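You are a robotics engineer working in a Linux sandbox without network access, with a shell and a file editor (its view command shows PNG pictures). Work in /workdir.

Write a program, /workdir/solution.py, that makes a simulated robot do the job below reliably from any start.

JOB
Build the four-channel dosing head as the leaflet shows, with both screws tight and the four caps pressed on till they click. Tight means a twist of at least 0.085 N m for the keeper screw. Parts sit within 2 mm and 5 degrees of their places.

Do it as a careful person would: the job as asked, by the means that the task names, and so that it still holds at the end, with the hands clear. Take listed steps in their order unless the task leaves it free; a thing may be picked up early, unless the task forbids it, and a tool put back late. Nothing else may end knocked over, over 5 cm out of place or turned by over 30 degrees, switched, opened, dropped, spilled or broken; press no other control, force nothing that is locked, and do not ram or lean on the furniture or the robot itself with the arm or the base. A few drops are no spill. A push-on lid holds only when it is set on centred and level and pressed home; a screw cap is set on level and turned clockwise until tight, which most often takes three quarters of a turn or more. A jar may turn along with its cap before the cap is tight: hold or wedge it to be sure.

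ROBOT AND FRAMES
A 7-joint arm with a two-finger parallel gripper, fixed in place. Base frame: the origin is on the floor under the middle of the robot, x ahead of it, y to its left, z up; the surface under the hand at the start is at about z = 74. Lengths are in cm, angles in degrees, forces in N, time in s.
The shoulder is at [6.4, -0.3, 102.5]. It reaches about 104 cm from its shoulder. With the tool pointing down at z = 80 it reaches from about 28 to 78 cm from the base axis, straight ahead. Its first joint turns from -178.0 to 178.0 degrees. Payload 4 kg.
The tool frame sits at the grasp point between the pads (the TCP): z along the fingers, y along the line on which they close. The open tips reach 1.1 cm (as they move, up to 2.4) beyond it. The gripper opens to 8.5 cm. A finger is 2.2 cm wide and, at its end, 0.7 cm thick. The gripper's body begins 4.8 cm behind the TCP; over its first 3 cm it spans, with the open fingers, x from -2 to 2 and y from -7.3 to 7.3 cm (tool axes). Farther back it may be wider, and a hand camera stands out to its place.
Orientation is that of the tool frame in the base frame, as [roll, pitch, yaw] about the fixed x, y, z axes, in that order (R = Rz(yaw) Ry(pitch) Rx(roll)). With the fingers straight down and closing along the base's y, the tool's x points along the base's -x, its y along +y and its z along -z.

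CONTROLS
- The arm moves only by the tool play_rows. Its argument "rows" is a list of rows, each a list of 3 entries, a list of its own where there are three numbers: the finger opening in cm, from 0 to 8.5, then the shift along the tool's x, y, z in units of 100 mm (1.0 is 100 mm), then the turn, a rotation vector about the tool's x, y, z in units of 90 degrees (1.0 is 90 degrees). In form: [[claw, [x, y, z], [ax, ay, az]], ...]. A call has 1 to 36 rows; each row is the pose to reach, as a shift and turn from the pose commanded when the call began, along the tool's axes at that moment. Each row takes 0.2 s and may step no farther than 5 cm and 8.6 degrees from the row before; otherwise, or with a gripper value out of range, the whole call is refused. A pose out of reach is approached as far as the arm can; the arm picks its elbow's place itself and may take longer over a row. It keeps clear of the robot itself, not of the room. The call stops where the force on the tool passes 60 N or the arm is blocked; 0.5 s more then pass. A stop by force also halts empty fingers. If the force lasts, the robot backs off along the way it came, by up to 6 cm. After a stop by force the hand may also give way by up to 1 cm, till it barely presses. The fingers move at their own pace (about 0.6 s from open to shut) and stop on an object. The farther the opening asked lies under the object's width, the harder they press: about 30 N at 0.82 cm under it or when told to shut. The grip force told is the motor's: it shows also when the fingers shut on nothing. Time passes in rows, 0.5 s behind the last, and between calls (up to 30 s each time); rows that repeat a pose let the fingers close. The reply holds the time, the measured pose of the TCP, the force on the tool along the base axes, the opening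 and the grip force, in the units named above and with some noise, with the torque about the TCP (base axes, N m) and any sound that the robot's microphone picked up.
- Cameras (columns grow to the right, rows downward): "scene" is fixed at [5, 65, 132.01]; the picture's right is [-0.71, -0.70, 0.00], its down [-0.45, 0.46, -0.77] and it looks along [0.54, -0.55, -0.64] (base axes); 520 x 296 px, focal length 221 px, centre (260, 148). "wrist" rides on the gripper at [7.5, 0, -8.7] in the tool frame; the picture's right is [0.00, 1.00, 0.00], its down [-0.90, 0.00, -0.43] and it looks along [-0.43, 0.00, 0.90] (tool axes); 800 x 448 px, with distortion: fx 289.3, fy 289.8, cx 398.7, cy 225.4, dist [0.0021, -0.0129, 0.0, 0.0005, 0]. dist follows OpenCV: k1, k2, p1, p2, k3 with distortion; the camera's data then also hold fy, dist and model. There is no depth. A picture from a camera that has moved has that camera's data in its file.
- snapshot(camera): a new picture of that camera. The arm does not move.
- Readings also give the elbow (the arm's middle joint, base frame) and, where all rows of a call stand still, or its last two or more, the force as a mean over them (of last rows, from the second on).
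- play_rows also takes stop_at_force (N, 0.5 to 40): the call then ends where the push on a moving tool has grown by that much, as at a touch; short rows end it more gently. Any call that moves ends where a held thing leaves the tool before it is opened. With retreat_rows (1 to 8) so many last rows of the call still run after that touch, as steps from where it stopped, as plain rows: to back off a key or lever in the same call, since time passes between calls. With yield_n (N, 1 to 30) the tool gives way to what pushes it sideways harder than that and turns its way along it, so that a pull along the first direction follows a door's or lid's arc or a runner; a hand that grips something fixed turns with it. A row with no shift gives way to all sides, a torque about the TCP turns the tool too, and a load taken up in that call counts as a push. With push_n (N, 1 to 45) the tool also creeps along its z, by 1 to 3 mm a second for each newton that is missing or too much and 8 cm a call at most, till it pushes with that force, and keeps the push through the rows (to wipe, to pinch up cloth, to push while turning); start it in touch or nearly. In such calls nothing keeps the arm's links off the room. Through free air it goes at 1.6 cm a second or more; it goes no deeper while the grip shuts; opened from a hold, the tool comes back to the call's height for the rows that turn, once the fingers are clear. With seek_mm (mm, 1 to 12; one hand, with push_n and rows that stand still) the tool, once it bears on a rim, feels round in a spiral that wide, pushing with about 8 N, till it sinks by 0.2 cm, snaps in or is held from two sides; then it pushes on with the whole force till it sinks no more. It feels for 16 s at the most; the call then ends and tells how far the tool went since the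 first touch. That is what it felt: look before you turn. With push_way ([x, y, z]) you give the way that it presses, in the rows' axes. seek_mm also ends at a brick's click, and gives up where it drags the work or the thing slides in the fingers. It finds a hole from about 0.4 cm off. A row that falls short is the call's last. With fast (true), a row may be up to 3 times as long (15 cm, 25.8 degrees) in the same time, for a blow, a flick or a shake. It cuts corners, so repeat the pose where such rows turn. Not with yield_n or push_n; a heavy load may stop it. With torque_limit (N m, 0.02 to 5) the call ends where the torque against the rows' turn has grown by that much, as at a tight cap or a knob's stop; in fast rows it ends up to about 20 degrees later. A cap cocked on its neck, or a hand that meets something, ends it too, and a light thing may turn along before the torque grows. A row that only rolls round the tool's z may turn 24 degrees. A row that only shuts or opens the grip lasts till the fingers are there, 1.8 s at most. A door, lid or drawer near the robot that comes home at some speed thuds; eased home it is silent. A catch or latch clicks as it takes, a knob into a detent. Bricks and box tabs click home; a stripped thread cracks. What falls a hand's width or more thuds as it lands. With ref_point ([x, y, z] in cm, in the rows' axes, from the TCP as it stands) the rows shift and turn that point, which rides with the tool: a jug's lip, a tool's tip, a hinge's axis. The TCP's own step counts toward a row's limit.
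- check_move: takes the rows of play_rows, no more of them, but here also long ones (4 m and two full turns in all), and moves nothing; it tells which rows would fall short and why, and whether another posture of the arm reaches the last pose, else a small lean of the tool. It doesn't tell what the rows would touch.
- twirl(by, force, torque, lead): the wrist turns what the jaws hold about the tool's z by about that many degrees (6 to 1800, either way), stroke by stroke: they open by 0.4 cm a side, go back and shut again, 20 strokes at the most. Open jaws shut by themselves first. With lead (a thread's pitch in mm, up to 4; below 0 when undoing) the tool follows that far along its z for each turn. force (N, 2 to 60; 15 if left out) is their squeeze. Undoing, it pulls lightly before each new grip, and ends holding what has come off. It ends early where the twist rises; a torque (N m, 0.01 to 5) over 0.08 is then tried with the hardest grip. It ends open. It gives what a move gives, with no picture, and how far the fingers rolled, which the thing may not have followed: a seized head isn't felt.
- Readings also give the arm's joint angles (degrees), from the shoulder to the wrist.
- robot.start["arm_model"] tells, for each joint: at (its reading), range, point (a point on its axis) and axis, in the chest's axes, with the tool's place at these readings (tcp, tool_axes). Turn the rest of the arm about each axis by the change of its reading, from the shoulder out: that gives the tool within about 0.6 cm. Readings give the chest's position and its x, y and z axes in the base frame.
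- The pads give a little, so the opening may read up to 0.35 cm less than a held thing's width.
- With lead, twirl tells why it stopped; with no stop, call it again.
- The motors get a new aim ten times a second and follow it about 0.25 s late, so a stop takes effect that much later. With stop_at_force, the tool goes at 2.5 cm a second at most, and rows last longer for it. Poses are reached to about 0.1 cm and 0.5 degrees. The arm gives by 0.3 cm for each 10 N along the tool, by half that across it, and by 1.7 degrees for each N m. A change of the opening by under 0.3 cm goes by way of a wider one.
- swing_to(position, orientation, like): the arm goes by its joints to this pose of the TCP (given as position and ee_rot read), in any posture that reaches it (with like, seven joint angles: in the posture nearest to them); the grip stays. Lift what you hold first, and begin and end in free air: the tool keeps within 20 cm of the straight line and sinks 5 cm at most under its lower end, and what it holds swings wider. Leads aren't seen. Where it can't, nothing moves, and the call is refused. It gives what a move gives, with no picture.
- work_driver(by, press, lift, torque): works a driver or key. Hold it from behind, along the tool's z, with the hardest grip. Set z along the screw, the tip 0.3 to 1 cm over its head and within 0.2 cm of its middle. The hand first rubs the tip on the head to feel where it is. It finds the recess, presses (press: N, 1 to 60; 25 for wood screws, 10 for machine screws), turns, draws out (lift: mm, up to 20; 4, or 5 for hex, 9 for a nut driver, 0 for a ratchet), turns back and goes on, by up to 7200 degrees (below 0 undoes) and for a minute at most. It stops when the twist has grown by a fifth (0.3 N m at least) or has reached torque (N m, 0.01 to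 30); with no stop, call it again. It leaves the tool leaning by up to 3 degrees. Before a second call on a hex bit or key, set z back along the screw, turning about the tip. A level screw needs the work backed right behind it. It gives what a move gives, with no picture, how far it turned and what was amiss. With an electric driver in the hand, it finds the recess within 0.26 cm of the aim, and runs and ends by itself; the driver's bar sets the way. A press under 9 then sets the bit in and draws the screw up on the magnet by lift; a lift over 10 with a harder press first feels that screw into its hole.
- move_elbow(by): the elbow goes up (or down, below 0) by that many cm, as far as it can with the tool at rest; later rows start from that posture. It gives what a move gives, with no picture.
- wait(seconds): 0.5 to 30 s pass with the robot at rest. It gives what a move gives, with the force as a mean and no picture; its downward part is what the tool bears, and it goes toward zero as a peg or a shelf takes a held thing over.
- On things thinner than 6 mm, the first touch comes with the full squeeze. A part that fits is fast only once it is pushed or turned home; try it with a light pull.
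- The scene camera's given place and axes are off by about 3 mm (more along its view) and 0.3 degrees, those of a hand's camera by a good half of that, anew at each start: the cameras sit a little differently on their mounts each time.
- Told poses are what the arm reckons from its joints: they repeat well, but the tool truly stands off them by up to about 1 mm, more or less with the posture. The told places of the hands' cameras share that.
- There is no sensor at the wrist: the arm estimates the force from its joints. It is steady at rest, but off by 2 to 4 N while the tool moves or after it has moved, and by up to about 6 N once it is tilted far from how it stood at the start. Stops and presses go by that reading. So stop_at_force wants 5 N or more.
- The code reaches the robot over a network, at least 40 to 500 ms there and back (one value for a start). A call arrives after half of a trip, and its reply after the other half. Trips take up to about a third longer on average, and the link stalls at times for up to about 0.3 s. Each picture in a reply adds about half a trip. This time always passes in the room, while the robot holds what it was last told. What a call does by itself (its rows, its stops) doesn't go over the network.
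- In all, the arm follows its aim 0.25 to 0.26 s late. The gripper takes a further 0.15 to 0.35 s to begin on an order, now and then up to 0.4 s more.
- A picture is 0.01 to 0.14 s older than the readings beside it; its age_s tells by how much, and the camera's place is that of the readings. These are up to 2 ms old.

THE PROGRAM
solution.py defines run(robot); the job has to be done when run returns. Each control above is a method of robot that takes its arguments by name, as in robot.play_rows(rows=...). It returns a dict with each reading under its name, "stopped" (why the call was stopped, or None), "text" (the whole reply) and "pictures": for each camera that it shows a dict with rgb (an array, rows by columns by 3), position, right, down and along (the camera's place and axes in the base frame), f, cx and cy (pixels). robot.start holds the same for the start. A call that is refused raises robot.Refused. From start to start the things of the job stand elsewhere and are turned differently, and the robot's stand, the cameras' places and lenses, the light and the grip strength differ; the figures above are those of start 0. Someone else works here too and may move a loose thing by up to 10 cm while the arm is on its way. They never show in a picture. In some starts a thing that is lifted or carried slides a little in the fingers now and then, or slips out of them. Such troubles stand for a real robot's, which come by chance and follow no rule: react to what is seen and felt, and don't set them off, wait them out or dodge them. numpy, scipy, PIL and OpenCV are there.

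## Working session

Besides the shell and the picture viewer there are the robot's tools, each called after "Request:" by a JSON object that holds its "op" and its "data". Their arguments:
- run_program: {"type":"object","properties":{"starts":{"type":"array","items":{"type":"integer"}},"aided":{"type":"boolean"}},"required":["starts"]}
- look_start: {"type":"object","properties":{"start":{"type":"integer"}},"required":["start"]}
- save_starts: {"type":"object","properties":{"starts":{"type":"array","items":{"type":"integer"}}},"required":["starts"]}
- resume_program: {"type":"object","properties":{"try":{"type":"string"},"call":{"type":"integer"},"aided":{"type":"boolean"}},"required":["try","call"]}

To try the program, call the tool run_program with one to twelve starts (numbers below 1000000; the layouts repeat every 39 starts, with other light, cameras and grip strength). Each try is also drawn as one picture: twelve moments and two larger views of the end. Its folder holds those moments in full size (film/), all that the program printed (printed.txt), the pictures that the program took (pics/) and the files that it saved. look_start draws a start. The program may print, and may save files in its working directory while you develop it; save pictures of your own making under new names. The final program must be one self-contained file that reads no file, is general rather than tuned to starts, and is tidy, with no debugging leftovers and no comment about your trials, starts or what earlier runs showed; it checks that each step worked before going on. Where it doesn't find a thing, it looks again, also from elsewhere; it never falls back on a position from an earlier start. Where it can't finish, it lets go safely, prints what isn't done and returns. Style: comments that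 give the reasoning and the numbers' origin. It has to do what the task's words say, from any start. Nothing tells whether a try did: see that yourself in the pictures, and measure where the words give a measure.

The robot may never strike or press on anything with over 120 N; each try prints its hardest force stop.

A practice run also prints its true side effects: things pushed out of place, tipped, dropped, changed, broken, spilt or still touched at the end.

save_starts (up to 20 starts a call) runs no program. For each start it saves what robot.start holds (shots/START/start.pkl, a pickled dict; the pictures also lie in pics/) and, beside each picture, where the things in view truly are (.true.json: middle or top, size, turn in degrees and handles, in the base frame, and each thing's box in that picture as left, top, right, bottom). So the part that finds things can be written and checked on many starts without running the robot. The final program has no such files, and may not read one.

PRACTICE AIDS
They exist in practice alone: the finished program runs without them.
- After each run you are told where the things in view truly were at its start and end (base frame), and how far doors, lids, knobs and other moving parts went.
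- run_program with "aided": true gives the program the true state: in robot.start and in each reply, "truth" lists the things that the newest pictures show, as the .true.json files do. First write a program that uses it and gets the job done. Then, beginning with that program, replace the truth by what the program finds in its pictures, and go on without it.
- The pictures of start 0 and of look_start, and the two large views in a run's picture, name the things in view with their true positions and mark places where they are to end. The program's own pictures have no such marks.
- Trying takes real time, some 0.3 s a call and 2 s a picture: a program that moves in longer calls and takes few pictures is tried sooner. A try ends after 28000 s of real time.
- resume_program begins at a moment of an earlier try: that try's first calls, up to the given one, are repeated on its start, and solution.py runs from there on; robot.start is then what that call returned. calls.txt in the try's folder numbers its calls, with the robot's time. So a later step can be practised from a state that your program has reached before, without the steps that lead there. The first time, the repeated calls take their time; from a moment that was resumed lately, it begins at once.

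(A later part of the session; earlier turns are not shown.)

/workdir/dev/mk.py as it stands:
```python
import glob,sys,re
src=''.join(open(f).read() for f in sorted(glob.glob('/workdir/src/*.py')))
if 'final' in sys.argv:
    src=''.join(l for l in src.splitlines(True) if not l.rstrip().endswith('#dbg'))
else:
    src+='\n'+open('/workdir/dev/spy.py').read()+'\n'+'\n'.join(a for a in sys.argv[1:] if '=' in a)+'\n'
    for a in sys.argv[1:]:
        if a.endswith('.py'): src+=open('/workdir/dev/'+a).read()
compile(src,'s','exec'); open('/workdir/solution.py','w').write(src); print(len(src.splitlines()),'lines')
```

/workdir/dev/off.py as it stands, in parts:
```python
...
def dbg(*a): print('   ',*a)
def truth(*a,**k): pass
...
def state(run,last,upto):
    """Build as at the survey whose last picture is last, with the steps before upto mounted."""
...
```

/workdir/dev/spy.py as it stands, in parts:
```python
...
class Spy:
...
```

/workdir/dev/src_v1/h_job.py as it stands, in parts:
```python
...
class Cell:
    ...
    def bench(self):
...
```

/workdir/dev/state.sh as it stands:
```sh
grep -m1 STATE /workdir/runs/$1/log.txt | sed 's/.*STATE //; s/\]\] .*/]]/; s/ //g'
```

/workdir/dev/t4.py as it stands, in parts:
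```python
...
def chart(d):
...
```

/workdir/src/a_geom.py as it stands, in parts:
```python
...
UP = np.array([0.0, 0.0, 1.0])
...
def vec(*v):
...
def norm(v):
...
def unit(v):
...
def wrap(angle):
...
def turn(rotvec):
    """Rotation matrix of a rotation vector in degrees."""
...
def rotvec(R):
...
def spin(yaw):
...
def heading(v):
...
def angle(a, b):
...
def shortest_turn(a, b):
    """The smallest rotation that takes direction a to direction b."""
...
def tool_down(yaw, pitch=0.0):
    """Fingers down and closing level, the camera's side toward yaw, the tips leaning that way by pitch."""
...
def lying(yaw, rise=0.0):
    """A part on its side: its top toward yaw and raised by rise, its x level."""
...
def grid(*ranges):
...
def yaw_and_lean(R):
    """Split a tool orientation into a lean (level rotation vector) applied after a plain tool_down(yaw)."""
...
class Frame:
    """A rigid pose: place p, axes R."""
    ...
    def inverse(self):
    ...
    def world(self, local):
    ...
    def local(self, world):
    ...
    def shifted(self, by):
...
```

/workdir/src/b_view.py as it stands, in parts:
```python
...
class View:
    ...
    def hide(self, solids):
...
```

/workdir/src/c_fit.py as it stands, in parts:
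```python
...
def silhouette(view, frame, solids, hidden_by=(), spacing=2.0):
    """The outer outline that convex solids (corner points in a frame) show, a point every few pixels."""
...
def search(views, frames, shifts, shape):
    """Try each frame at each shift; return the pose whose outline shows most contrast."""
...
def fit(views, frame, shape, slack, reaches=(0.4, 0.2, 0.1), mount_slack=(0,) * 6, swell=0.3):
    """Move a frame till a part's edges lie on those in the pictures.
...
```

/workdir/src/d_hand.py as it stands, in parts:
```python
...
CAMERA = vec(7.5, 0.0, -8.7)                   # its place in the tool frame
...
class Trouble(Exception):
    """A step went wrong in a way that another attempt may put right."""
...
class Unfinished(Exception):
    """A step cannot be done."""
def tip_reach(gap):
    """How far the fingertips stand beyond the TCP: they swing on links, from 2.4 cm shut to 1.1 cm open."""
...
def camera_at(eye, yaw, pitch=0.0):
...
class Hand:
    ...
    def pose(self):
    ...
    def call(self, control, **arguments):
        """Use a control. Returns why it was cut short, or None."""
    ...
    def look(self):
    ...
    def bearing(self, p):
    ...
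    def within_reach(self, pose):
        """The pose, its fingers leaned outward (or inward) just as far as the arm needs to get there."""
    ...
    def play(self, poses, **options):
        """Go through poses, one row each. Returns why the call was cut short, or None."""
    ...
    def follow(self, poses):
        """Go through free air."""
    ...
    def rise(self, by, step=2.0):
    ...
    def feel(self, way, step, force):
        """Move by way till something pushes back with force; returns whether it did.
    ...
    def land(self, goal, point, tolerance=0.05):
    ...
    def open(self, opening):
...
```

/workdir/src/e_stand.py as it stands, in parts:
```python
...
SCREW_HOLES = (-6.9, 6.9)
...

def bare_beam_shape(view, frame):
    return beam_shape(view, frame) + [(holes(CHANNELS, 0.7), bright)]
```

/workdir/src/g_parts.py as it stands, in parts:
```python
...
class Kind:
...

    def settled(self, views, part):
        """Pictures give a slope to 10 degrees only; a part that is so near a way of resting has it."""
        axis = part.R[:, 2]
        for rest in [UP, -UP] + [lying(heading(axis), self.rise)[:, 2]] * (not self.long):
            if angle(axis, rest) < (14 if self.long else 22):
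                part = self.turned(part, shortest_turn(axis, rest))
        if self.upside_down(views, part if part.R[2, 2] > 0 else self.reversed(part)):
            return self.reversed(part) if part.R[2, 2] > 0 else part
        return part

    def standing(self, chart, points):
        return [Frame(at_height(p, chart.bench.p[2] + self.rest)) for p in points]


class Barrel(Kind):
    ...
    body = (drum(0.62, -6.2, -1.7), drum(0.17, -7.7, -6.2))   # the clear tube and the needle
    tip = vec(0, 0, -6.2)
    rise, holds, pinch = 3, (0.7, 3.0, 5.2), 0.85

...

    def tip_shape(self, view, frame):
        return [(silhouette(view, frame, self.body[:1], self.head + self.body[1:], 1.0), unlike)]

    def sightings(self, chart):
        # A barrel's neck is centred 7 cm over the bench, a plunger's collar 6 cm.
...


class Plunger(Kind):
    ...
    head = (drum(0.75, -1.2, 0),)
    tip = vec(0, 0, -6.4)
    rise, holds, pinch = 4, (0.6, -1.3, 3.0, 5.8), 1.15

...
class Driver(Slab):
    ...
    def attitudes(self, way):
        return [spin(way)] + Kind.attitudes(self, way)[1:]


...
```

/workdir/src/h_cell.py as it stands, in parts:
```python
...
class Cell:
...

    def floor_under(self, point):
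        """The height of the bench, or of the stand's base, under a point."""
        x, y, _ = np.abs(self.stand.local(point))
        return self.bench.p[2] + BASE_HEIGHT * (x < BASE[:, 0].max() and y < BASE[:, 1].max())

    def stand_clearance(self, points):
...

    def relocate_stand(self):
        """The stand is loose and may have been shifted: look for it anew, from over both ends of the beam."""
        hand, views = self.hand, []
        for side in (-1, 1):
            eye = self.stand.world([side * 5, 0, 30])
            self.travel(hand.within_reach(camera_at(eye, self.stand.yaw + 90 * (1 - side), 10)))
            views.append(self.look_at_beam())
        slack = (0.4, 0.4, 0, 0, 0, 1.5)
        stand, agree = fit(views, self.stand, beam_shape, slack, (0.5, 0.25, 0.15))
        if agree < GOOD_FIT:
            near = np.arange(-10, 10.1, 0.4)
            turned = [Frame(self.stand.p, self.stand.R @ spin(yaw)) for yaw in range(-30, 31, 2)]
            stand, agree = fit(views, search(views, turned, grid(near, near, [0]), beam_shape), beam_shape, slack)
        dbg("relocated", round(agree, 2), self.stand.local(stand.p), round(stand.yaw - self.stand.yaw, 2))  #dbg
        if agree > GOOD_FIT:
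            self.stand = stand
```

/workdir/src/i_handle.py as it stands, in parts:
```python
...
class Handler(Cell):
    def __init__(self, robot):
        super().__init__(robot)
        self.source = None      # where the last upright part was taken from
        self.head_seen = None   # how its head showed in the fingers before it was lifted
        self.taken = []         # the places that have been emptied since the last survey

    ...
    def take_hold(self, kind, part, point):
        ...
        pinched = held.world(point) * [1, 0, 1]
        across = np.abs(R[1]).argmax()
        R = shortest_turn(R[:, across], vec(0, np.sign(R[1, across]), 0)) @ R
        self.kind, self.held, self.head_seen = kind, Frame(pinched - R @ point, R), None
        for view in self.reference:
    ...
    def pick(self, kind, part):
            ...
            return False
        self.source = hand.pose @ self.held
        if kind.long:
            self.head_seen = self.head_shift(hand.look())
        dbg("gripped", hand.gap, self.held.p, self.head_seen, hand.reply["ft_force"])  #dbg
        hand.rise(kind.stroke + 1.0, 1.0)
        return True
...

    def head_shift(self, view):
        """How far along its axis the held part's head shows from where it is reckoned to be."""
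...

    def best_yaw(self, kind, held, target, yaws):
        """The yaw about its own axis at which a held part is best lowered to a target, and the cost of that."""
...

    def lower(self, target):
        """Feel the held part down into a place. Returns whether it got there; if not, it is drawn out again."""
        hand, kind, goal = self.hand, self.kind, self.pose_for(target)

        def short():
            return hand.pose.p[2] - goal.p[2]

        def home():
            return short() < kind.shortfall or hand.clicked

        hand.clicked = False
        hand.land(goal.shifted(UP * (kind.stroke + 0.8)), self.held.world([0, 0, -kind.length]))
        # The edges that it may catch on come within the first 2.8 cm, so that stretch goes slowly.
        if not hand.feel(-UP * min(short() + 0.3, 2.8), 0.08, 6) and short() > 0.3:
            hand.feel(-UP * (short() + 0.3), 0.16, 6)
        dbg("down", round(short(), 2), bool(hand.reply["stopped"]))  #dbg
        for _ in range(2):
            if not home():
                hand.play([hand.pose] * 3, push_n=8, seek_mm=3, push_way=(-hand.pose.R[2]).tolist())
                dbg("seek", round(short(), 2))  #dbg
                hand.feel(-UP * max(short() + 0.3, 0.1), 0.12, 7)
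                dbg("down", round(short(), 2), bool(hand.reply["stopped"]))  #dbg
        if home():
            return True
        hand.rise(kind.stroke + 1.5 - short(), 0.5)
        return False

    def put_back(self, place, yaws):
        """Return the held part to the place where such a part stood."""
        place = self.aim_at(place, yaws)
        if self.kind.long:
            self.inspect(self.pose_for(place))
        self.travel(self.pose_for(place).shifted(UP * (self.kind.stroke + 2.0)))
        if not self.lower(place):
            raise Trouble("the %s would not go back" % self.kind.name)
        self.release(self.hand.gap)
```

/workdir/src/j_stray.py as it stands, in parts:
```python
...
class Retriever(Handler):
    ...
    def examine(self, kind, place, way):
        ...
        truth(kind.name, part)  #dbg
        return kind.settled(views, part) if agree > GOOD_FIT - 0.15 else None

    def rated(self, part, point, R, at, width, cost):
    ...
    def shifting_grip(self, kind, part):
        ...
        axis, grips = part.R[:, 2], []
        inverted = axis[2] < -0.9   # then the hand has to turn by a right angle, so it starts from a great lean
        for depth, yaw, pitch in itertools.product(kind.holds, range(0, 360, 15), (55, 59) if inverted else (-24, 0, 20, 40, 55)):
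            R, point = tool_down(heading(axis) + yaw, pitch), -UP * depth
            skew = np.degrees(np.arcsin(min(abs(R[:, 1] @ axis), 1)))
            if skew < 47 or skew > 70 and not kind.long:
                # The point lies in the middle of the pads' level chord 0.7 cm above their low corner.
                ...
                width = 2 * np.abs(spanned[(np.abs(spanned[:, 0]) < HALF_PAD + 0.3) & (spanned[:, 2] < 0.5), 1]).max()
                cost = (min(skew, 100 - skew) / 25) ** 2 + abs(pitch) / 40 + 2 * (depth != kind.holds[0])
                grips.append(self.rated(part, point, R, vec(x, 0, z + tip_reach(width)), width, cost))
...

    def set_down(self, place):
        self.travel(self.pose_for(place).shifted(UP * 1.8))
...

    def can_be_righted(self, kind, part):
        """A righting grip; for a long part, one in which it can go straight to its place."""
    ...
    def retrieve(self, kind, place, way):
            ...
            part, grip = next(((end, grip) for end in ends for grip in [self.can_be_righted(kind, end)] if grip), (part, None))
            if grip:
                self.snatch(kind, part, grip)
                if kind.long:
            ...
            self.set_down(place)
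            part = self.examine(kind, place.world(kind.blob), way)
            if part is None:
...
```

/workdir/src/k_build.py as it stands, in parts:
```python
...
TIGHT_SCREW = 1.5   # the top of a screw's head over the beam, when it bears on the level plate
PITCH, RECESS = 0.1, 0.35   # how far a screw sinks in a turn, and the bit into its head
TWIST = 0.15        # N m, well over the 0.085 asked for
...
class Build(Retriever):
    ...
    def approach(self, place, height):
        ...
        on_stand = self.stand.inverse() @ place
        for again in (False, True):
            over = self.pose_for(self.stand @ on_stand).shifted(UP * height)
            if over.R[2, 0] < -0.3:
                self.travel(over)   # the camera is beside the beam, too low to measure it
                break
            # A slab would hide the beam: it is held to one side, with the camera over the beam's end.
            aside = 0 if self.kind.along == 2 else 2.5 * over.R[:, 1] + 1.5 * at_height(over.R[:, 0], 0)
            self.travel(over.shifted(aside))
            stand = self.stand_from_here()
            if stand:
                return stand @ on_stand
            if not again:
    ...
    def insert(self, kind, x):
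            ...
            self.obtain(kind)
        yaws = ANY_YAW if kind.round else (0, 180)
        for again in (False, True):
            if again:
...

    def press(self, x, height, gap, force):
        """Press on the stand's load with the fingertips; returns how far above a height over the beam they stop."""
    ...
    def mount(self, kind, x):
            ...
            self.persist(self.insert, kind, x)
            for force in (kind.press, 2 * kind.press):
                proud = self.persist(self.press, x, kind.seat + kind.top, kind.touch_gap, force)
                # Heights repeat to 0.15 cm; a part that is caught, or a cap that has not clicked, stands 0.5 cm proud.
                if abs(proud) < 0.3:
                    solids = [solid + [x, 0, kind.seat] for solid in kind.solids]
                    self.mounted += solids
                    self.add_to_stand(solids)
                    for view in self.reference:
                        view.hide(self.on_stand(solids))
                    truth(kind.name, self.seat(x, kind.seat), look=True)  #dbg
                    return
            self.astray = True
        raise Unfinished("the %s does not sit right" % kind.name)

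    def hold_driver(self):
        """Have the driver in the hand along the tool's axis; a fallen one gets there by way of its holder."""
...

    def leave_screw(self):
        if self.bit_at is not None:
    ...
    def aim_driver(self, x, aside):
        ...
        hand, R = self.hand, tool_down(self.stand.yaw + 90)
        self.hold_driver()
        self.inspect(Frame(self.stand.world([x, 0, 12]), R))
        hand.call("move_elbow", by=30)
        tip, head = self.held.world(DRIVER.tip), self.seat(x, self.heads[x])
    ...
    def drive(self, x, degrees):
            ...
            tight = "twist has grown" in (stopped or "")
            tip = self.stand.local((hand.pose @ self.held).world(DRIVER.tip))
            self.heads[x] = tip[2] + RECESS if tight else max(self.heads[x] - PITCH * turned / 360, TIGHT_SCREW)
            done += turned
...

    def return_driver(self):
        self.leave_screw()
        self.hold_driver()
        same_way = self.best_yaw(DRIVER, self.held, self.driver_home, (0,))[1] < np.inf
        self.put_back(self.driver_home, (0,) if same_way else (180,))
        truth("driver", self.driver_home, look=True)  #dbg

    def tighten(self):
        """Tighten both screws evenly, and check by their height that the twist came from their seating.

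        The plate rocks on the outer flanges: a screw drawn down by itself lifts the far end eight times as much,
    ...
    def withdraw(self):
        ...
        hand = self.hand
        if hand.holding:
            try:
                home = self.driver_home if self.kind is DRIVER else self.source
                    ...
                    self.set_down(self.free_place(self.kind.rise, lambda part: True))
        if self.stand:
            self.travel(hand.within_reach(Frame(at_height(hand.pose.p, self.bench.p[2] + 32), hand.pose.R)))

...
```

```bash
cd /workdir; cp -r src dev/src_v2; cat > /tmp/ed.py <<'EOF'
import re
def sub(f,old,new,n=1):
    p='/workdir/src/'+f; s=open(p).read()
    assert s.count(old)>=1,(f,old[:60]); assert n!=1 or s.count(old)==1,(f,'many',old[:60])
    open(p,'w').write(s.replace(old,new))
def between(f,a,b,new):
    p='/workdir/src/'+f; s=open(p).read()
    assert s.count(a)==1,(f,a,s.count(a)); i=s.index(a); j=s.index(b,i+1) if b else len(s)
    open(p,'w').write(s[:i]+new+s[j:])
EOF
cat > /tmp/e1.py <<'EOF'
exec(open('/tmp/ed.py').read())
sub('e_stand.py','''def bare_beam_shape(view, frame):''','''def base_shape(view, frame):
    return [(silhouette(view, frame, [BASE], GANTRY), unwooden)]


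def bare_beam_shape(view, frame):''')

# ---- parts
between('g_parts.py','''    def settled(self, views, part):
        """Pictures''','''    def standing(''','''    def settled(self, views, part):
        """Pictures give a slope to 10 degrees only; a part that is so nearly on end stands."""
        for rest in (UP, -UP):
            if angle(part.R[:, 2], rest) < (14 if self.long else 22):
                part = self.turned(part, shortest_turn(part.R[:, 2], rest))
        if self.upside_down(views, part if part.R[2, 2] > 0 else self.reversed(part)):
            return self.reversed(part) if part.R[2, 2] > 0 else part
        return part

''')
sub('g_parts.py','''    tip = vec(0, 0, -6.2)
''','')
sub('g_parts.py','''    tip = vec(0, 0, -6.4)
''','')
sub('g_parts.py','''    def tip_shape(self, view, frame):
        return [(silhouette(view, frame, self.body[:1], self.head + self.body[1:], 1.0), unlike)]

''','')
sub('g_parts.py','''    def tip_shape(self, view, frame):
        return [(silhouette(view, frame, self.body[:1], self.head + self.body[1:], 1.0), bright)]

''','')
sub('g_parts.py','''        return [spin(way)] + Kind.attitudes(self, way)[1:]
''','''        on_end = [lying(yaw, 18) @ spin(90) for yaw in range(0, 360, 8)]   # on its tip and one end of its handle
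        return [spin(way)] + on_end + Kind.attitudes(self, way)[1:]
''')

# ---- cell
sub('h_cell.py','''    def floor_under(self, point):
        """The height of the bench, or of the stand's base, under a point."""
        x, y, _ = np.abs(self.stand.local(point))
        return self.bench.p[2] + BASE_HEIGHT * (x < BASE[:, 0].max() and y < BASE[:, 1].max())
''','''    def floor_under(self, points):
        """The height of the bench, or of the stand's base, under points."""
        return self.bench.p[2] + BASE_HEIGHT * (np.abs(self.stand.local(points)) < BASE.max(0))[..., :2].all(-1)
''')
between('h_cell.py','''    def relocate_stand(self):''',None,'''    def relocate_stand(self):
        """The stand is loose and may have been shifted: look for its base, from over both ends of the beam."""
        hand, views = self.hand, []
        for side in (-1, 1):
            eye = self.stand.world([side * 5, 0, 30])
            self.travel(hand.within_reach(camera_at(eye, self.stand.yaw + 90 * (1 - side), 10)))
            views.append(self.look_at_beam())
        slack = (0.4, 0.4, 0, 0, 0, 1.5)
        stand, agree = fit(views, self.stand, base_shape, slack, (0.7, 0.35, 0.2))
        if agree < GOOD_FIT:
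            near = np.arange(-10, 10.1, 0.4)
            turned = [Frame(self.stand.p, self.stand.R @ spin(yaw)) for yaw in range(-30, 31, 2)]
            stand, agree = fit(views, search(views, turned, grid(near, near, [0]), base_shape), base_shape, slack, (0.7, 0.35, 0.2))
        dbg("relocated", round(agree, 2), self.stand.local(stand.p), round(stand.yaw - self.stand.yaw, 2))  #dbg
        # From so far the base is placed to 0.2 cm only, less well than the stand was measured at first.
        if agree > GOOD_FIT and max(norm(stand.world([x, 0, 0]) - self.stand.world([x, 0, 0])) for x in SCREW_HOLES) > 0.3:
            self.stand = stand
''')

# ---- handling
between('i_handle.py','''        self.source = None ''','''        self.taken = []''','''        self.sure = False   # whether the held part was taken standing, which places it best in the fingers
''')
sub('i_handle.py','''        self.taken = []         # the places''','''        self.taken = []     # the places''')
sub('i_handle.py','''self.kind, self.held, self.head_seen = kind, Frame(pinched - R @ point, R), None''','''self.kind, self.held, self.sure = kind, Frame(pinched - R @ point, R), False''')
sub('i_handle.py','''        across = np.abs(R[1]).argmax()
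''','''        across = np.abs(R[1, :2 if kind.long else 3]).argmax()
''')
between('i_handle.py','''        self.source = hand.pose @ self.held
''','''        hand.rise(kind.stroke + 1.0, 1.0)''','''        self.source, self.sure = hand.pose @ self.held, True
        dbg("gripped", hand.gap, self.held.p, hand.reply["ft_force"])  #dbg
''')
sub('i_handle.py','''        self.sure = False   # whether''','''        self.source = None  # where the last upright part was taken from
        self.sure = False   # whether''')
between('i_handle.py','''    def head_shift(self, view):''','''    def best_yaw(''','')
between('i_handle.py','''    def lower(self, target):''',None,'''    def lower(self, target):
        """Feel the held part down into a place. Returns whether it got there; if not, it is drawn out again."""
        hand, kind, goal = self.hand, self.kind, self.pose_for(target)
        along_pads = unit(np.cross(goal.R[:, 1], UP))

        def short():
            return hand.pose.p[2] - goal.p[2]

        def home():
            return short() < kind.shortfall or hand.clicked

        def poke(aside):
            if short() < kind.stroke + 0.6:
                hand.rise(kind.stroke + 0.8 - short(), 0.5)
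            hand.land(goal.shifted(UP * (kind.stroke + 0.8) + along_pads * aside), self.held.world([0, 0, -kind.length]))
            # The edges that it may catch on come within the first 2.8 cm, so that stretch goes slowly.
            if not hand.feel(-UP * min(short() + 0.3, 2.8), 0.08, 6) and short() > 0.3:
                hand.feel(-UP * (short() + 0.3), 0.16, 6)
            dbg("down", round(short(), 2), bool(hand.reply["stopped"]), aside)  #dbg
            return short()

        # The pads centre a part across them but not along them. Feeling round on a flat rim would swing a long
        # part in the fingers, so one that is not surely placed is first tried at a few places along them.
        hand.clicked = False
        left = {aside: poke(aside) for aside in (0, 0.27, -0.27, 0.54, -0.54)[:1 if self.sure else 5] if not home()}
        if len(left) > 1 and not home():
            poke(np.mean([aside for aside in left if left[aside] < min(left.values()) + 0.15]))
        for _ in range(2):
            if not home():
                hand.play([hand.pose] * 3, push_n=8, seek_mm=3, push_way=(-hand.pose.R[2]).tolist())
                dbg("seek", round(short(), 2))  #dbg
                hand.feel(-UP * max(short() + 0.3, 0.1), 0.12, 7)
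                dbg("down", round(short(), 2), bool(hand.reply["stopped"]))  #dbg
        if home():
            return True
        hand.rise(kind.stroke + 1.5 - short(), 0.5)
        self.sure = False
        return False
''')

# ---- strays
sub('j_stray.py','''        return kind.settled(views, part) if agree > GOOD_FIT - 0.15 else None
''','''        return self.grounded(kind, kind.settled(views, part)) if agree > GOOD_FIT - 0.15 else None

    def grounded(self, kind, part):
        """A lying part that is within the pictures' error of resting on the floor does rest on it."""
        if kind.is_upright(part) or part.R[2, 2] < -0.9:
            return part
        centre, across = part.world(UP * (kind.top - kind.length) / 2), unit(np.cross(part.R[:, 2], UP))
        corners, rests = np.concatenate(kind.solids), []
        for R in (turn(across * tilt) for tilt in np.arange(-24, 24.1, 0.5)):
            tilted = Frame(centre + R @ (part.p - centre), R @ part.R)
            gap = (tilted.world(corners)[:, 2] - self.floor_under(tilted.world(corners))).min()
            rests.append((gap, tilted.shifted(-UP * gap)))
        rest = max(rests, key=lambda rest: rest[0])[1]   # the one in which its centre sinks farthest
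        dbg("grounded", np.abs(rest.world(corners) - part.world(corners)).max().round(2), rest.R[:, 2])  #dbg
        return rest if np.abs(rest.world(corners) - part.world(corners)).max() < 0.6 else part
''')
sub('j_stray.py','''(55, 59) if inverted else (-24, 0, 20, 40, 55)):''','''(55, 59) if inverted else PITCHES):''')
sub('j_stray.py','''        inverted = axis[2] < -0.9   # then the hand has to turn by a right angle, so it starts from a great lean
        for depth, yaw, pitch in itertools.product(kind.holds, range(0, 360, 15), (55, 59) if inverted else PITCHES):''','''        # A part that stands on its head has to be turned by a right angle, so the hand starts from a great lean.
        pitches = (55, 59) if axis[2] < -0.9 else (-24, -12, 0, 12, 25, 40, 55)
        for depth, yaw, pitch in itertools.product(kind.holds, range(0, 360, 15), pitches):''')
sub('j_stray.py','''            if skew < 47 or skew > 70 and not kind.long:''','''            # The closing pads swing a skew part into line; a short one may also be taken end to end.
            if skew < 62 if kind.long else not 47 < skew < 70:''')
sub('j_stray.py','''cost = (min(skew, 100 - skew) / 25) ** 2''','''cost = ((skew if kind.long else min(skew, 100 - skew)) / 25) ** 2''')
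sub('j_stray.py','''    def can_be_righted(self, kind, part):''','''    def lay_aside(self, standing):
        """Put the held part down on open bench, standing or lying, where it can be taken anew."""
        hand, kind = self.hand, self.kind
        if standing:
            place = self.free_place(90, lambda part: hand.reaches(Frame(part.p + UP * 8, tool_down(hand.bearing(part.p)))))
        else:
            place = self.free_place(kind.rise, lambda part: self.can_be_righted(kind, part))
        self.travel(self.pose_for(place).shifted(UP * 1.8))
        hand.feel(-UP * 2.3, 0.08, 5)
        dbg("set down", hand.pose.p - self.pose_for(place).p, hand.reply["stopped"])  #dbg
        truth(kind.name, hand.pose @ self.held, look=True)  #dbg
        self.release(hand.gap)
        return place

    def can_be_righted(self, kind, part):''')
between('j_stray.py','''    def set_down(self, place):''','''    def lay_aside(''','')
between('j_stray.py','''            if grip:
                self.snatch(kind, part, grip)''','''            part = self.examine(kind, place.world(kind.blob), way)''','''            righting, grip = grip is not None, grip or self.shifting_grip(kind, part)
            if grip is None:
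                break
            self.snatch(kind, part, grip)
            if righting and kind.long:
                return True
            place = self.lay_aside(standing=righting)
''')

# ---- build
sub('k_build.py','''PITCH, RECESS = 0.1, 0.35   # how far a screw sinks in a turn, and the bit into its head''','''PITCH = 0.1         # how far a screw sinks in a turn''')
between('k_build.py','''        yaws = ANY_YAW if kind.round else (0, 180)
        for again''','''    def press(self''','''        for again in (False, True):
            if again:
                self.relocate_stand()
            place = self.aim_at(self.seat(x, kind.seat), ANY_YAW if kind.round else (0, 180))
            if self.lower(self.approach(place, kind.stroke + 2.0)):
                self.hand.open(self.hand.gap + 0.9)   # there is little room between the channels
                return
        self.lay_aside(standing=not kind.long)   # a new grip may do better
        raise Trouble("the %s would not go in" % kind.name)

''')
between('k_build.py','''            for force in (kind.press, 2 * kind.press):''','''            self.astray = True
        raise Unfinished("the %s does not sit''','''            # Heights repeat to 0.15 cm; a part that is caught, or a cap that has not clicked, stands 0.5 cm proud.
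            proud = self.persist(self.press, x, kind.seat + kind.top, kind.touch_gap, kind.press)
            if proud > 0.3:
                proud = self.persist(self.press, x, kind.seat + kind.top, kind.touch_gap, 2 * kind.press)
            if abs(proud) <= 0.3:
                solids = [solid + [x, 0, kind.seat] for solid in kind.solids]
                self.mounted += solids
                self.add_to_stand(solids)
                for view in self.reference:
                    view.hide(self.on_stand(solids))
                truth(kind.name, self.seat(x, kind.seat), look=True)  #dbg
                return
''')
between('k_build.py','''    def hold_driver(self):''','''    def leave_screw(self):''','''    def inspect_driver(self, goal):
        """Hold the driver over bare wood, turned as for the goal, and measure where its tip is in the fingers."""
        hand, R = self.hand, goal.R
        probes, eye = self.probes() @ R.T, R @ CAMERA
        end = self.held.world(grid((-1, 1), (-1, 1), (-1, 0, 2)) + DRIVER.tip) @ R.T
        rays = (end - eye) / np.maximum(eye[2] - end[:, 2:], 3.0)

        def clutter(p):
            behind = [p + eye + rays * (p[2] + eye[2] - self.bench.p[2] - h) for h in (0.3, 2, 4)]
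            return (10 * np.maximum(2.0 - self.clearance(np.concatenate(behind)), 0).mean()
                    - 10 * self.chart.bare[self.chart.cell(behind[0])].mean() + (norm(p - hand.pose.p) + norm(p - goal.p) + p[2]) / 25)

        spots = self.bench.world(grid(range(-30, 31, 3), range(-15, 19, 3), np.array([6, 12, 18]) - probes[:, 2].min()))
        spot = next((p for p in sorted(spots, key=clutter) if hand.reaches(Frame(p, R)) and self.room(p + probes) > 2), None)
        self.travel(goal.shifted(UP * (DRIVER.stroke + 4)) if spot is None else Frame(spot, R))
        view, axes = hand.look(), np.abs(self.held.R.T)
        was = self.held  #dbg
        # It may have slid or swung between the pads, but not across them; last, its shaft is fitted by itself.
        for shape, slack, reaches, least in (
                (DRIVER.whole_shape, np.r_[axes @ (0.25, 0.03, 0.25), axes @ (1, 6, 1)], (0.9, 0.5, 0.25, 0.12), GOOD_FIT - 0.15),
                (DRIVER.tip_shape, (0, 0, 0, 1, 1.5, 0), (0.4, 0.2, 0.1), GOOD_FIT)):
            part, agree = fit([view], hand.pose @ self.held, shape, slack, reaches)
            if agree > least:
                self.held = hand.pose.inverse() @ part
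            dbg("inspected", round(agree, 2), was.local(self.held.p), rotvec(was.R.T @ self.held.R).round(1))  #dbg
        truth(DRIVER.name, hand.pose @ self.held)  #dbg

    def holster_driver(self, yaws):
        """Put the driver into its holder, turned from how it stood there by one of these yaws; returns its frame."""
        place = self.aim_at(self.driver_home, yaws)
        self.inspect_driver(self.pose_for(place))
        for _ in range(2):
            self.travel(self.pose_for(place).shifted(UP * (DRIVER.stroke + 2.0)))
            if self.lower(place):
                self.release(self.hand.gap)
                return place
        self.lay_aside(standing=False)   # a new grip may do better
        raise Trouble("the driver would not go into its holder")

    def hold_driver(self, goal):
        """Have the driver well in the hand, along the tool's axis; one that has fallen or slid gets there by its holder."""
        self.destination = self.driver_home
        for _ in range(4):
            if not self.hand.holding:
                self.obtain(DRIVER)
            if self.held.R[2, 2] < -0.99:
                self.driver_home = self.driver_home or self.source
                self.inspect_driver(goal)
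                if tip_reach(DRIVER.width) - self.held.p[2] > 0.6 * DRIVER.depth:
                    return
            if self.driver_home is None:
                raise Unfinished("the driver is not in its holder")
            dbg("REGRIP")  #dbg
            self.astray = not self.pick(DRIVER, self.holster_driver(range(0, 360, 5)))
        raise Trouble("the driver does not stay in the fingers")

''')
sub('k_build.py','self.holster_driver(range(0, 360, 5))','self.holster_driver(ANY_YAW)')
sub('k_build.py','''        self.hold_driver()
        self.inspect(Frame(self.stand.world([x, 0, 12]), R))
''','''        self.hold_driver(Frame(self.stand.world([x, 0, 12]), R))
''')
sub('k_build.py','''            tip = self.stand.local((hand.pose @ self.held).world(DRIVER.tip))
            self.heads[x] = tip[2] + RECESS if tight else max(''','''            tip = self.stand.local((hand.pose @ self.held).world(DRIVER.tip))  #dbg
            self.heads[x] = TIGHT_SCREW if tight else max(''')
between('k_build.py','''    def return_driver(self):''','''    def tighten(self):''','''    def return_driver(self):
        """Leave the driver in its holder as it stood; its handle looks the same turned by half a turn."""
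        self.leave_screw()
        if not (self.hand.holding and self.held.R[2, 2] < -0.99):
            self.hold_driver(Frame(self.driver_home.p, tool_down(self.hand.bearing(self.driver_home.p))))
        same_way = self.best_yaw(DRIVER, self.held, self.driver_home, (0,))[1] < np.inf
        self.holster_driver((0,) if same_way else (180,))
        truth("driver", self.driver_home, look=True)  #dbg

''')
between('k_build.py','''        if hand.holding:
            try:''','''        if self.stand:
            self.travel(hand.within''','''        if hand.holding and self.kind is DRIVER and self.driver_home:
            self.return_driver()
        elif hand.holding:
            self.lay_aside(standing=not self.kind.long)
''')
EOF
python /tmp/e1.py && python dev/mk.py && cat > dev/t13.py <<'EOF'
from off import *
for run,last,upto,pics in (('023_start13',90,'plunger 2',(102,103)),('023_start19',13,'barrel 2',(25,26))):
    b=state(run,last,upto); vs=[b.view(n) for n in pics]
    for v,n in zip(vs,pics):
        v.hide(b.on_stand(b.mounted))
    t=time.time(); s,a=fit(vs,b.stand,base_shape,(0.4,0.4,0,0,0,1.5),(0.7,.35,.2)); print(a,b.stand.local(s.p),s.yaw-b.stand.yaw,time.time()-t)
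    for off,dy in (((3,4,0),12),((-6,2,0),-20),((.5,.4,0),1)):
        st=Frame(b.stand.world(off),b.stand.R@spin(dy)); near=np.arange(-10,10.1,.4); t=time.time()
        print('  local',fit(vs,st,base_shape,(0.4,0.4,0,0,0,1.5),(0.7,.35,.2))[1],end=' ')
        s,a=fit(vs,search(vs,[Frame(st.p,st.R@spin(y)) for y in range(-30,31,2)],grid(near,near,[0]),base_shape),base_shape,(0.4,0.4,0,0,0,1.5),(0.7,.35,.2)); print('search',a,b.stand.local(s.p),s.yaw-b.stand.yaw,time.time()-t)
b=state('023_start19',36,'barrel 2'); kind=BARRELS['yellow']; ax=unit([.94,-.35,.04]); part=Frame([56.1,26.26,76.68],lying(heading(ax),3))
part=b.grounded(kind,part); print(part.p)
b.chart.forget(part.world(kind.points)); t=time.time(); g=b.shifting_grip(kind,part); print(time.time()-t, g and (g.cost,yaw_and_lean(g.pose.R),g.width,g.point,b.way_in(g)))
EOF
cd dev; python t13.py
```

```text
2034 lines
0.9827586206896551 [-0.    0.05  0.  ] 0.10123856402618969 0.03442192077636719
  local 0.041237113402061855 search 0.978448275862069 [0.   0.06 0.  ] 0.10203780540606999 1.2898156642913818
  local 0.04780876494023904 search 0.7296137339055794 [-3.53  0.04  0.  ] 0.11789028143759595 1.334130048751831
  local 0.978448275862069 search 0.978448275862069 [0.   0.05 0.  ] 0.11413556539650926 1.50386643409729
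0.9873949579831933 [ 0.   -0.01  0.  ] -0.0745288854881423 0.03417181968688965
  local 0.0 search 0.9873949579831933 [ 0.01 -0.01  0.  ] -0.07599883763052873 1.3827354907989502
  local 0.048507462686567165 search 0.7291666666666666 [-3.17 -0.    0.  ] -0.08771931555458679 1.7784852981567383
  local 0.9873949579831933 search 0.9873949579831933 [ 0.   -0.01  0.  ] -0.06452220222536909 1.3541877269744873
    grounded 0.16 [ 0.94 -0.35  0.06]
[56.1  26.26 76.59]
0.6168022155761719 (np.float64(7.100485034958971), (39.57766697527659, array([-7.65,  9.25,  0.  ])), np.float64(7.084284165023938), array([-0. , -0. , -0.7]), (array([0.48, 0.4 , 2.93]), 0.8))
```

```bash
cd /workdir; cat > /tmp/e2.py <<'EOF'
exec(open('/tmp/ed.py').read())
between('h_cell.py','''        slack = (0.4, 0.4, 0, 0, 0, 1.5)
        stand, agree = fit(views, self.stand, base_shape''','''        dbg("relocated"''','''        stand, near = self.stand, np.arange(-10, 10.1, 0.4)
        for _ in range(3):   # each round sees the outline more nearly from where the camera truly is
            stand, agree = fit(views, stand, base_shape, (0.4, 0.4, 0, 0, 0, 1.5), (0.7, 0.35, 0.2))
            if agree > 0.85:
                break
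            stand = search(views, [stand @ Frame([0, 0, 0], spin(yaw)) for yaw in range(-30, 31, 2)], grid(near, near, [0]), base_shape)
''')
sub('h_cell.py','''        # From so far the base is placed to 0.2 cm only, less well than the stand was measured at first.
        if agree > GOOD_FIT and''','''        # The long sides alone make up 0.7 of the outline, so more must agree. A shift under 0.3 cm is taken out at each part.
        if agree > 0.85 and''')
EOF
python /tmp/e2.py; cd dev; cat > t14.py <<'EOF'
from off import *
b=state('023_start13',90,'plunger 2'); true=b.stand
for off,dy in (((3,4,0),12),((-6,2,0),-20),((.5,.4,0),1),((8,-5,0),5),((0,0,0),0)):
    b.stand=Frame(true.world(off),true.R@spin(dy)); pics=[102,103]; b.travel=lambda g:None; b.hand.look=lambda: b.view(pics.pop(0)); b.relocate_stand(); print(true.local(b.stand.p),b.stand.yaw-true.yaw)
b=state('023_start19',36,'barrel 2'); kind=BARRELS['yellow']; ax=unit([.94,-.35,.04]); part=Frame([56.1,26.26,76.68],lying(heading(ax),3))
part=b.grounded(kind,part); b.chart.forget(part.world(kind.points))
def ff(grips):
    for g in sorted(filter(None,grips),key=lambda g:g.cost)[:12]:
        y,l=yaw_and_lean(g.pose.R); print(round(g.cost,1),round(wrap(y-b.stand.yaw)),round(norm(l)),round(g.width,1),g.point[2],'skew',round(np.degrees(np.arcsin(abs(g.pose.R[:,1]@part.R[:,2])))),round(b.crowding(g.pose,g.width+1.2),1),b.way_in(g))
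b.first_feasible=ff; b.shifting_grip(kind,part)
EOF
python t14.py; python t12.py | tail -11
```

```text
    relocated 0.99 [-3.76 -3.21  0.  ] -11.72
[-0.01  0.08  0.  ] 0.28012263722492037
    relocated 0.98 [6.32 0.23 0.  ] 20.05
[0.02 0.06 0.  ] 0.05340792360274804
    relocated 0.97 [-0.5  -0.34  0.  ] -0.89
[0.   0.05 0.  ] 0.10582246364624837
    relocated 0.97 [-7.54  5.72  0.  ] -5.05
[-0.01  0.04  0.  ] -0.04810525370498908
    relocated 0.98 [-0.    0.05  0.  ] 0.1
[0. 0. 0.] 0.0
    grounded 0.16 [ 0.94 -0.35  0.06]
7.1 85 12 7.1 -0.7 skew 60 1.1 (array([0.48, 0.4 , 2.93]), 0.8)

(np.float64(1.2), np.float64(1.2), np.float64(0.72), True, 0.7, 85, -12, 60, np.float64(6.7), np.float64(0.9))
(np.float64(0.95), np.float64(2.22), np.float64(0.51), True, 0.7, 85, -24, 60, np.float64(6.7), np.float64(3.1))
(np.float64(0.72), np.float64(0.72), np.float64(0.33), True, 0.7, 70, -24, 45, np.float64(4.2), np.float64(6.1))
(np.float64(0.38), np.float64(0.42), np.float64(0.06), True, 5.2, 85, -24, 60, np.float64(6.7), np.float64(13.2))
(np.float64(0.25), np.float64(0.25), np.float64(0.6), True, 3, 85, -12, 60, np.float64(6.7), np.float64(15.7))
(np.float64(0.24), np.float64(1.28), np.float64(0.39), True, 3, 85, -24, 60, np.float64(6.7), np.float64(16.1))
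(np.float64(-0.06), np.float64(-0.06), np.float64(0.53), True, 0.7, 70, -12, 45, np.float64(4.2), np.float64(24.4))
(np.float64(-0.08), np.float64(-0.08), np.float64(0.95), True, 0.7, 85, 0, 60, np.float64(6.7), np.float64(25.0))
(np.float64(-0.23), np.float64(-0.23), np.float64(0.21), True, 3, 70, -24, 45, np.float64(4.2), np.float64(30.3))
(np.float64(-0.33), np.float64(-0.33), np.float64(0.26), True, 0.7, 55, -24, 30, np.float64(2.9), np.float64(33.8))
```

```bash
cd /workdir; cat > dev/slips.py <<'EOF'
import glob,re,sys,numpy as np
for d in sorted(glob.glob('/workdir/runs/'+sys.argv[1])):
    try: L=open(d+'/log.txt').read().split('\n')
    except: continue
    st=[l for l in L if 'STATE [[' in l]
    if not st: continue
    S=eval(re.search(r'STATE (\[.*\]\])',st[0]).group(1)); c,s=np.cos(np.radians(S[1])),np.sin(np.radians(S[1]))
    for i,l in enumerate(L):
        if 'TROUBLE the part slipped' in l:
            p=np.array(re.search(r'fingers \[([^\]]*)\]',l).group(1).split(),float)-S[0]
            k=[x for x in L[:i] if '== ' in x][-1].split('== ')[1]; g=[x for x in L[:i] if 'gripped' in x or 'snatched' in x][-1].split()
            print(d.split('/')[-1],k,'dt',int(l.split()[0])-int(g[0]),'calls',int(l.split()[1][1:])-int(g[1][1:]),'at',np.round([c*p[0]+s*p[1],-s*p[0]+c*p[1],p[2]+9.2],1),L[i-1].split('>')[-1][:60])
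EOF
python dev/slips.py '0*'
```

```text
023_start10 mount drive bar 0 dt 7 calls 3 at [-0.2 -7.7 18.5]  play_rows stopped in row 14: the held thing left the tool; 
023_start15 mount keeper plate 0 dt 7 calls 3 at [-24.7 -10.6  21.1]  play_rows heard: thud / stopped in row 10: the held thing l
023_start15 driver dt 615 calls 73 at [-6.8 -0.3 24.2]  work_driver heard: thud / stopped: the held thing left the 
023_start19 mount yellow barrel -1.5 dt 4 calls 2 at [-19.9  11.6  15.4]  play_rows stopped in row 8: the held thing left the tool; t
023_start7 mount yellow barrel -1.5 dt 12 calls 5 at [-5.3  2.1 21.4]  play_rows heard: thud / stopped in row 13: the held thing l
023_start7 driver dt 629 calls 78 at [-0.3 11.7 29.7]  play_rows heard: thud / stopped in row 29: the held thing l
```

```bash
cd /workdir; cat > /tmp/e3.py <<'EOF'
exec(open('/tmp/ed.py').read())
sub('j_stray.py','''(-24, -12, 0, 12, 25, 40, 55)''','''(-30, -24, -18, -12, 0, 12, 25, 40, 55)''')
sub('j_stray.py','''itertools.product(kind.holds, range(0, 360, 15), pitches)''','''itertools.product(kind.holds, range(0, 360, 10), pitches)''')
EOF
python /tmp/e3.py; cat > dev/drop.py <<'EOF'

def run(robot):
    robot=Spy(robot); b=Build(robot); h=b.hand
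    rng=np.random.default_rng(int(abs(robot.start['position'][0])*1000)+SEED)
    armed=[False]; travel=b.travel; follow=h.follow
    def dropping(poses):
        k=int(rng.uniform(.1,1)*len(poses)); follow(poses[:max(k-4,1)])
        rest=poses[max(k-4,1):][:7] or [h.pose]; here=h.pose
        rows=[[0 if i<1 else b.kind.width+.8,(here.local(q.p)/10).tolist(),(rotvec(here.R.T@q.R)/90).tolist()] for i,q in enumerate(rest)]
        h.holding=False; h.call('play_rows',rows=rows); h.play([h.pose]*3) if 0 else None
        dbg('DROP',b.kind.name,b.bench.local(h.pose.p)); h.opening=0
        raise Trouble('the part slipped out of the fingers')
    def trav(goal):
        if armed[0] and h.holding:
            armed[0]=False; h.follow=dropping
        try: travel(goal)
        finally: h.follow=follow
    b.travel=trav
    def driver():
        dbg('== driver'); g=Frame(b.stand.world([0,0,12]),tool_down(b.stand.yaw+90))
        armed[0]=False; b.persist(b.hold_driver,g); armed[0]=rng.random()<.6
        b.persist(b.aim_driver,-6.9,0); b.bit_at=1; b.persist(b.return_driver)
    skip=set()
    for w,f in b.steps():
        if w in skip: continue
        armed[0]=w is not None and rng.random()<P
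        try: driver() if w=='tightening' else f()
        except Unfinished as r:
            dbg('GAVE UP',w,r); b.astray=True
            if h.holding: h.open(4)
            if w is None: break
            if w[:-2] in('barrel','plunger'): skip|={'plunger '+w[-1],'cap '+w[-1]}
            if w=='keeper plate': skip|={'screw 1','screw 2','tightening'}
    b.persist(b.withdraw)
EOF
python dev/mk.py drop.py SEED=0 P=0.35
```

```text
2069 lines
```

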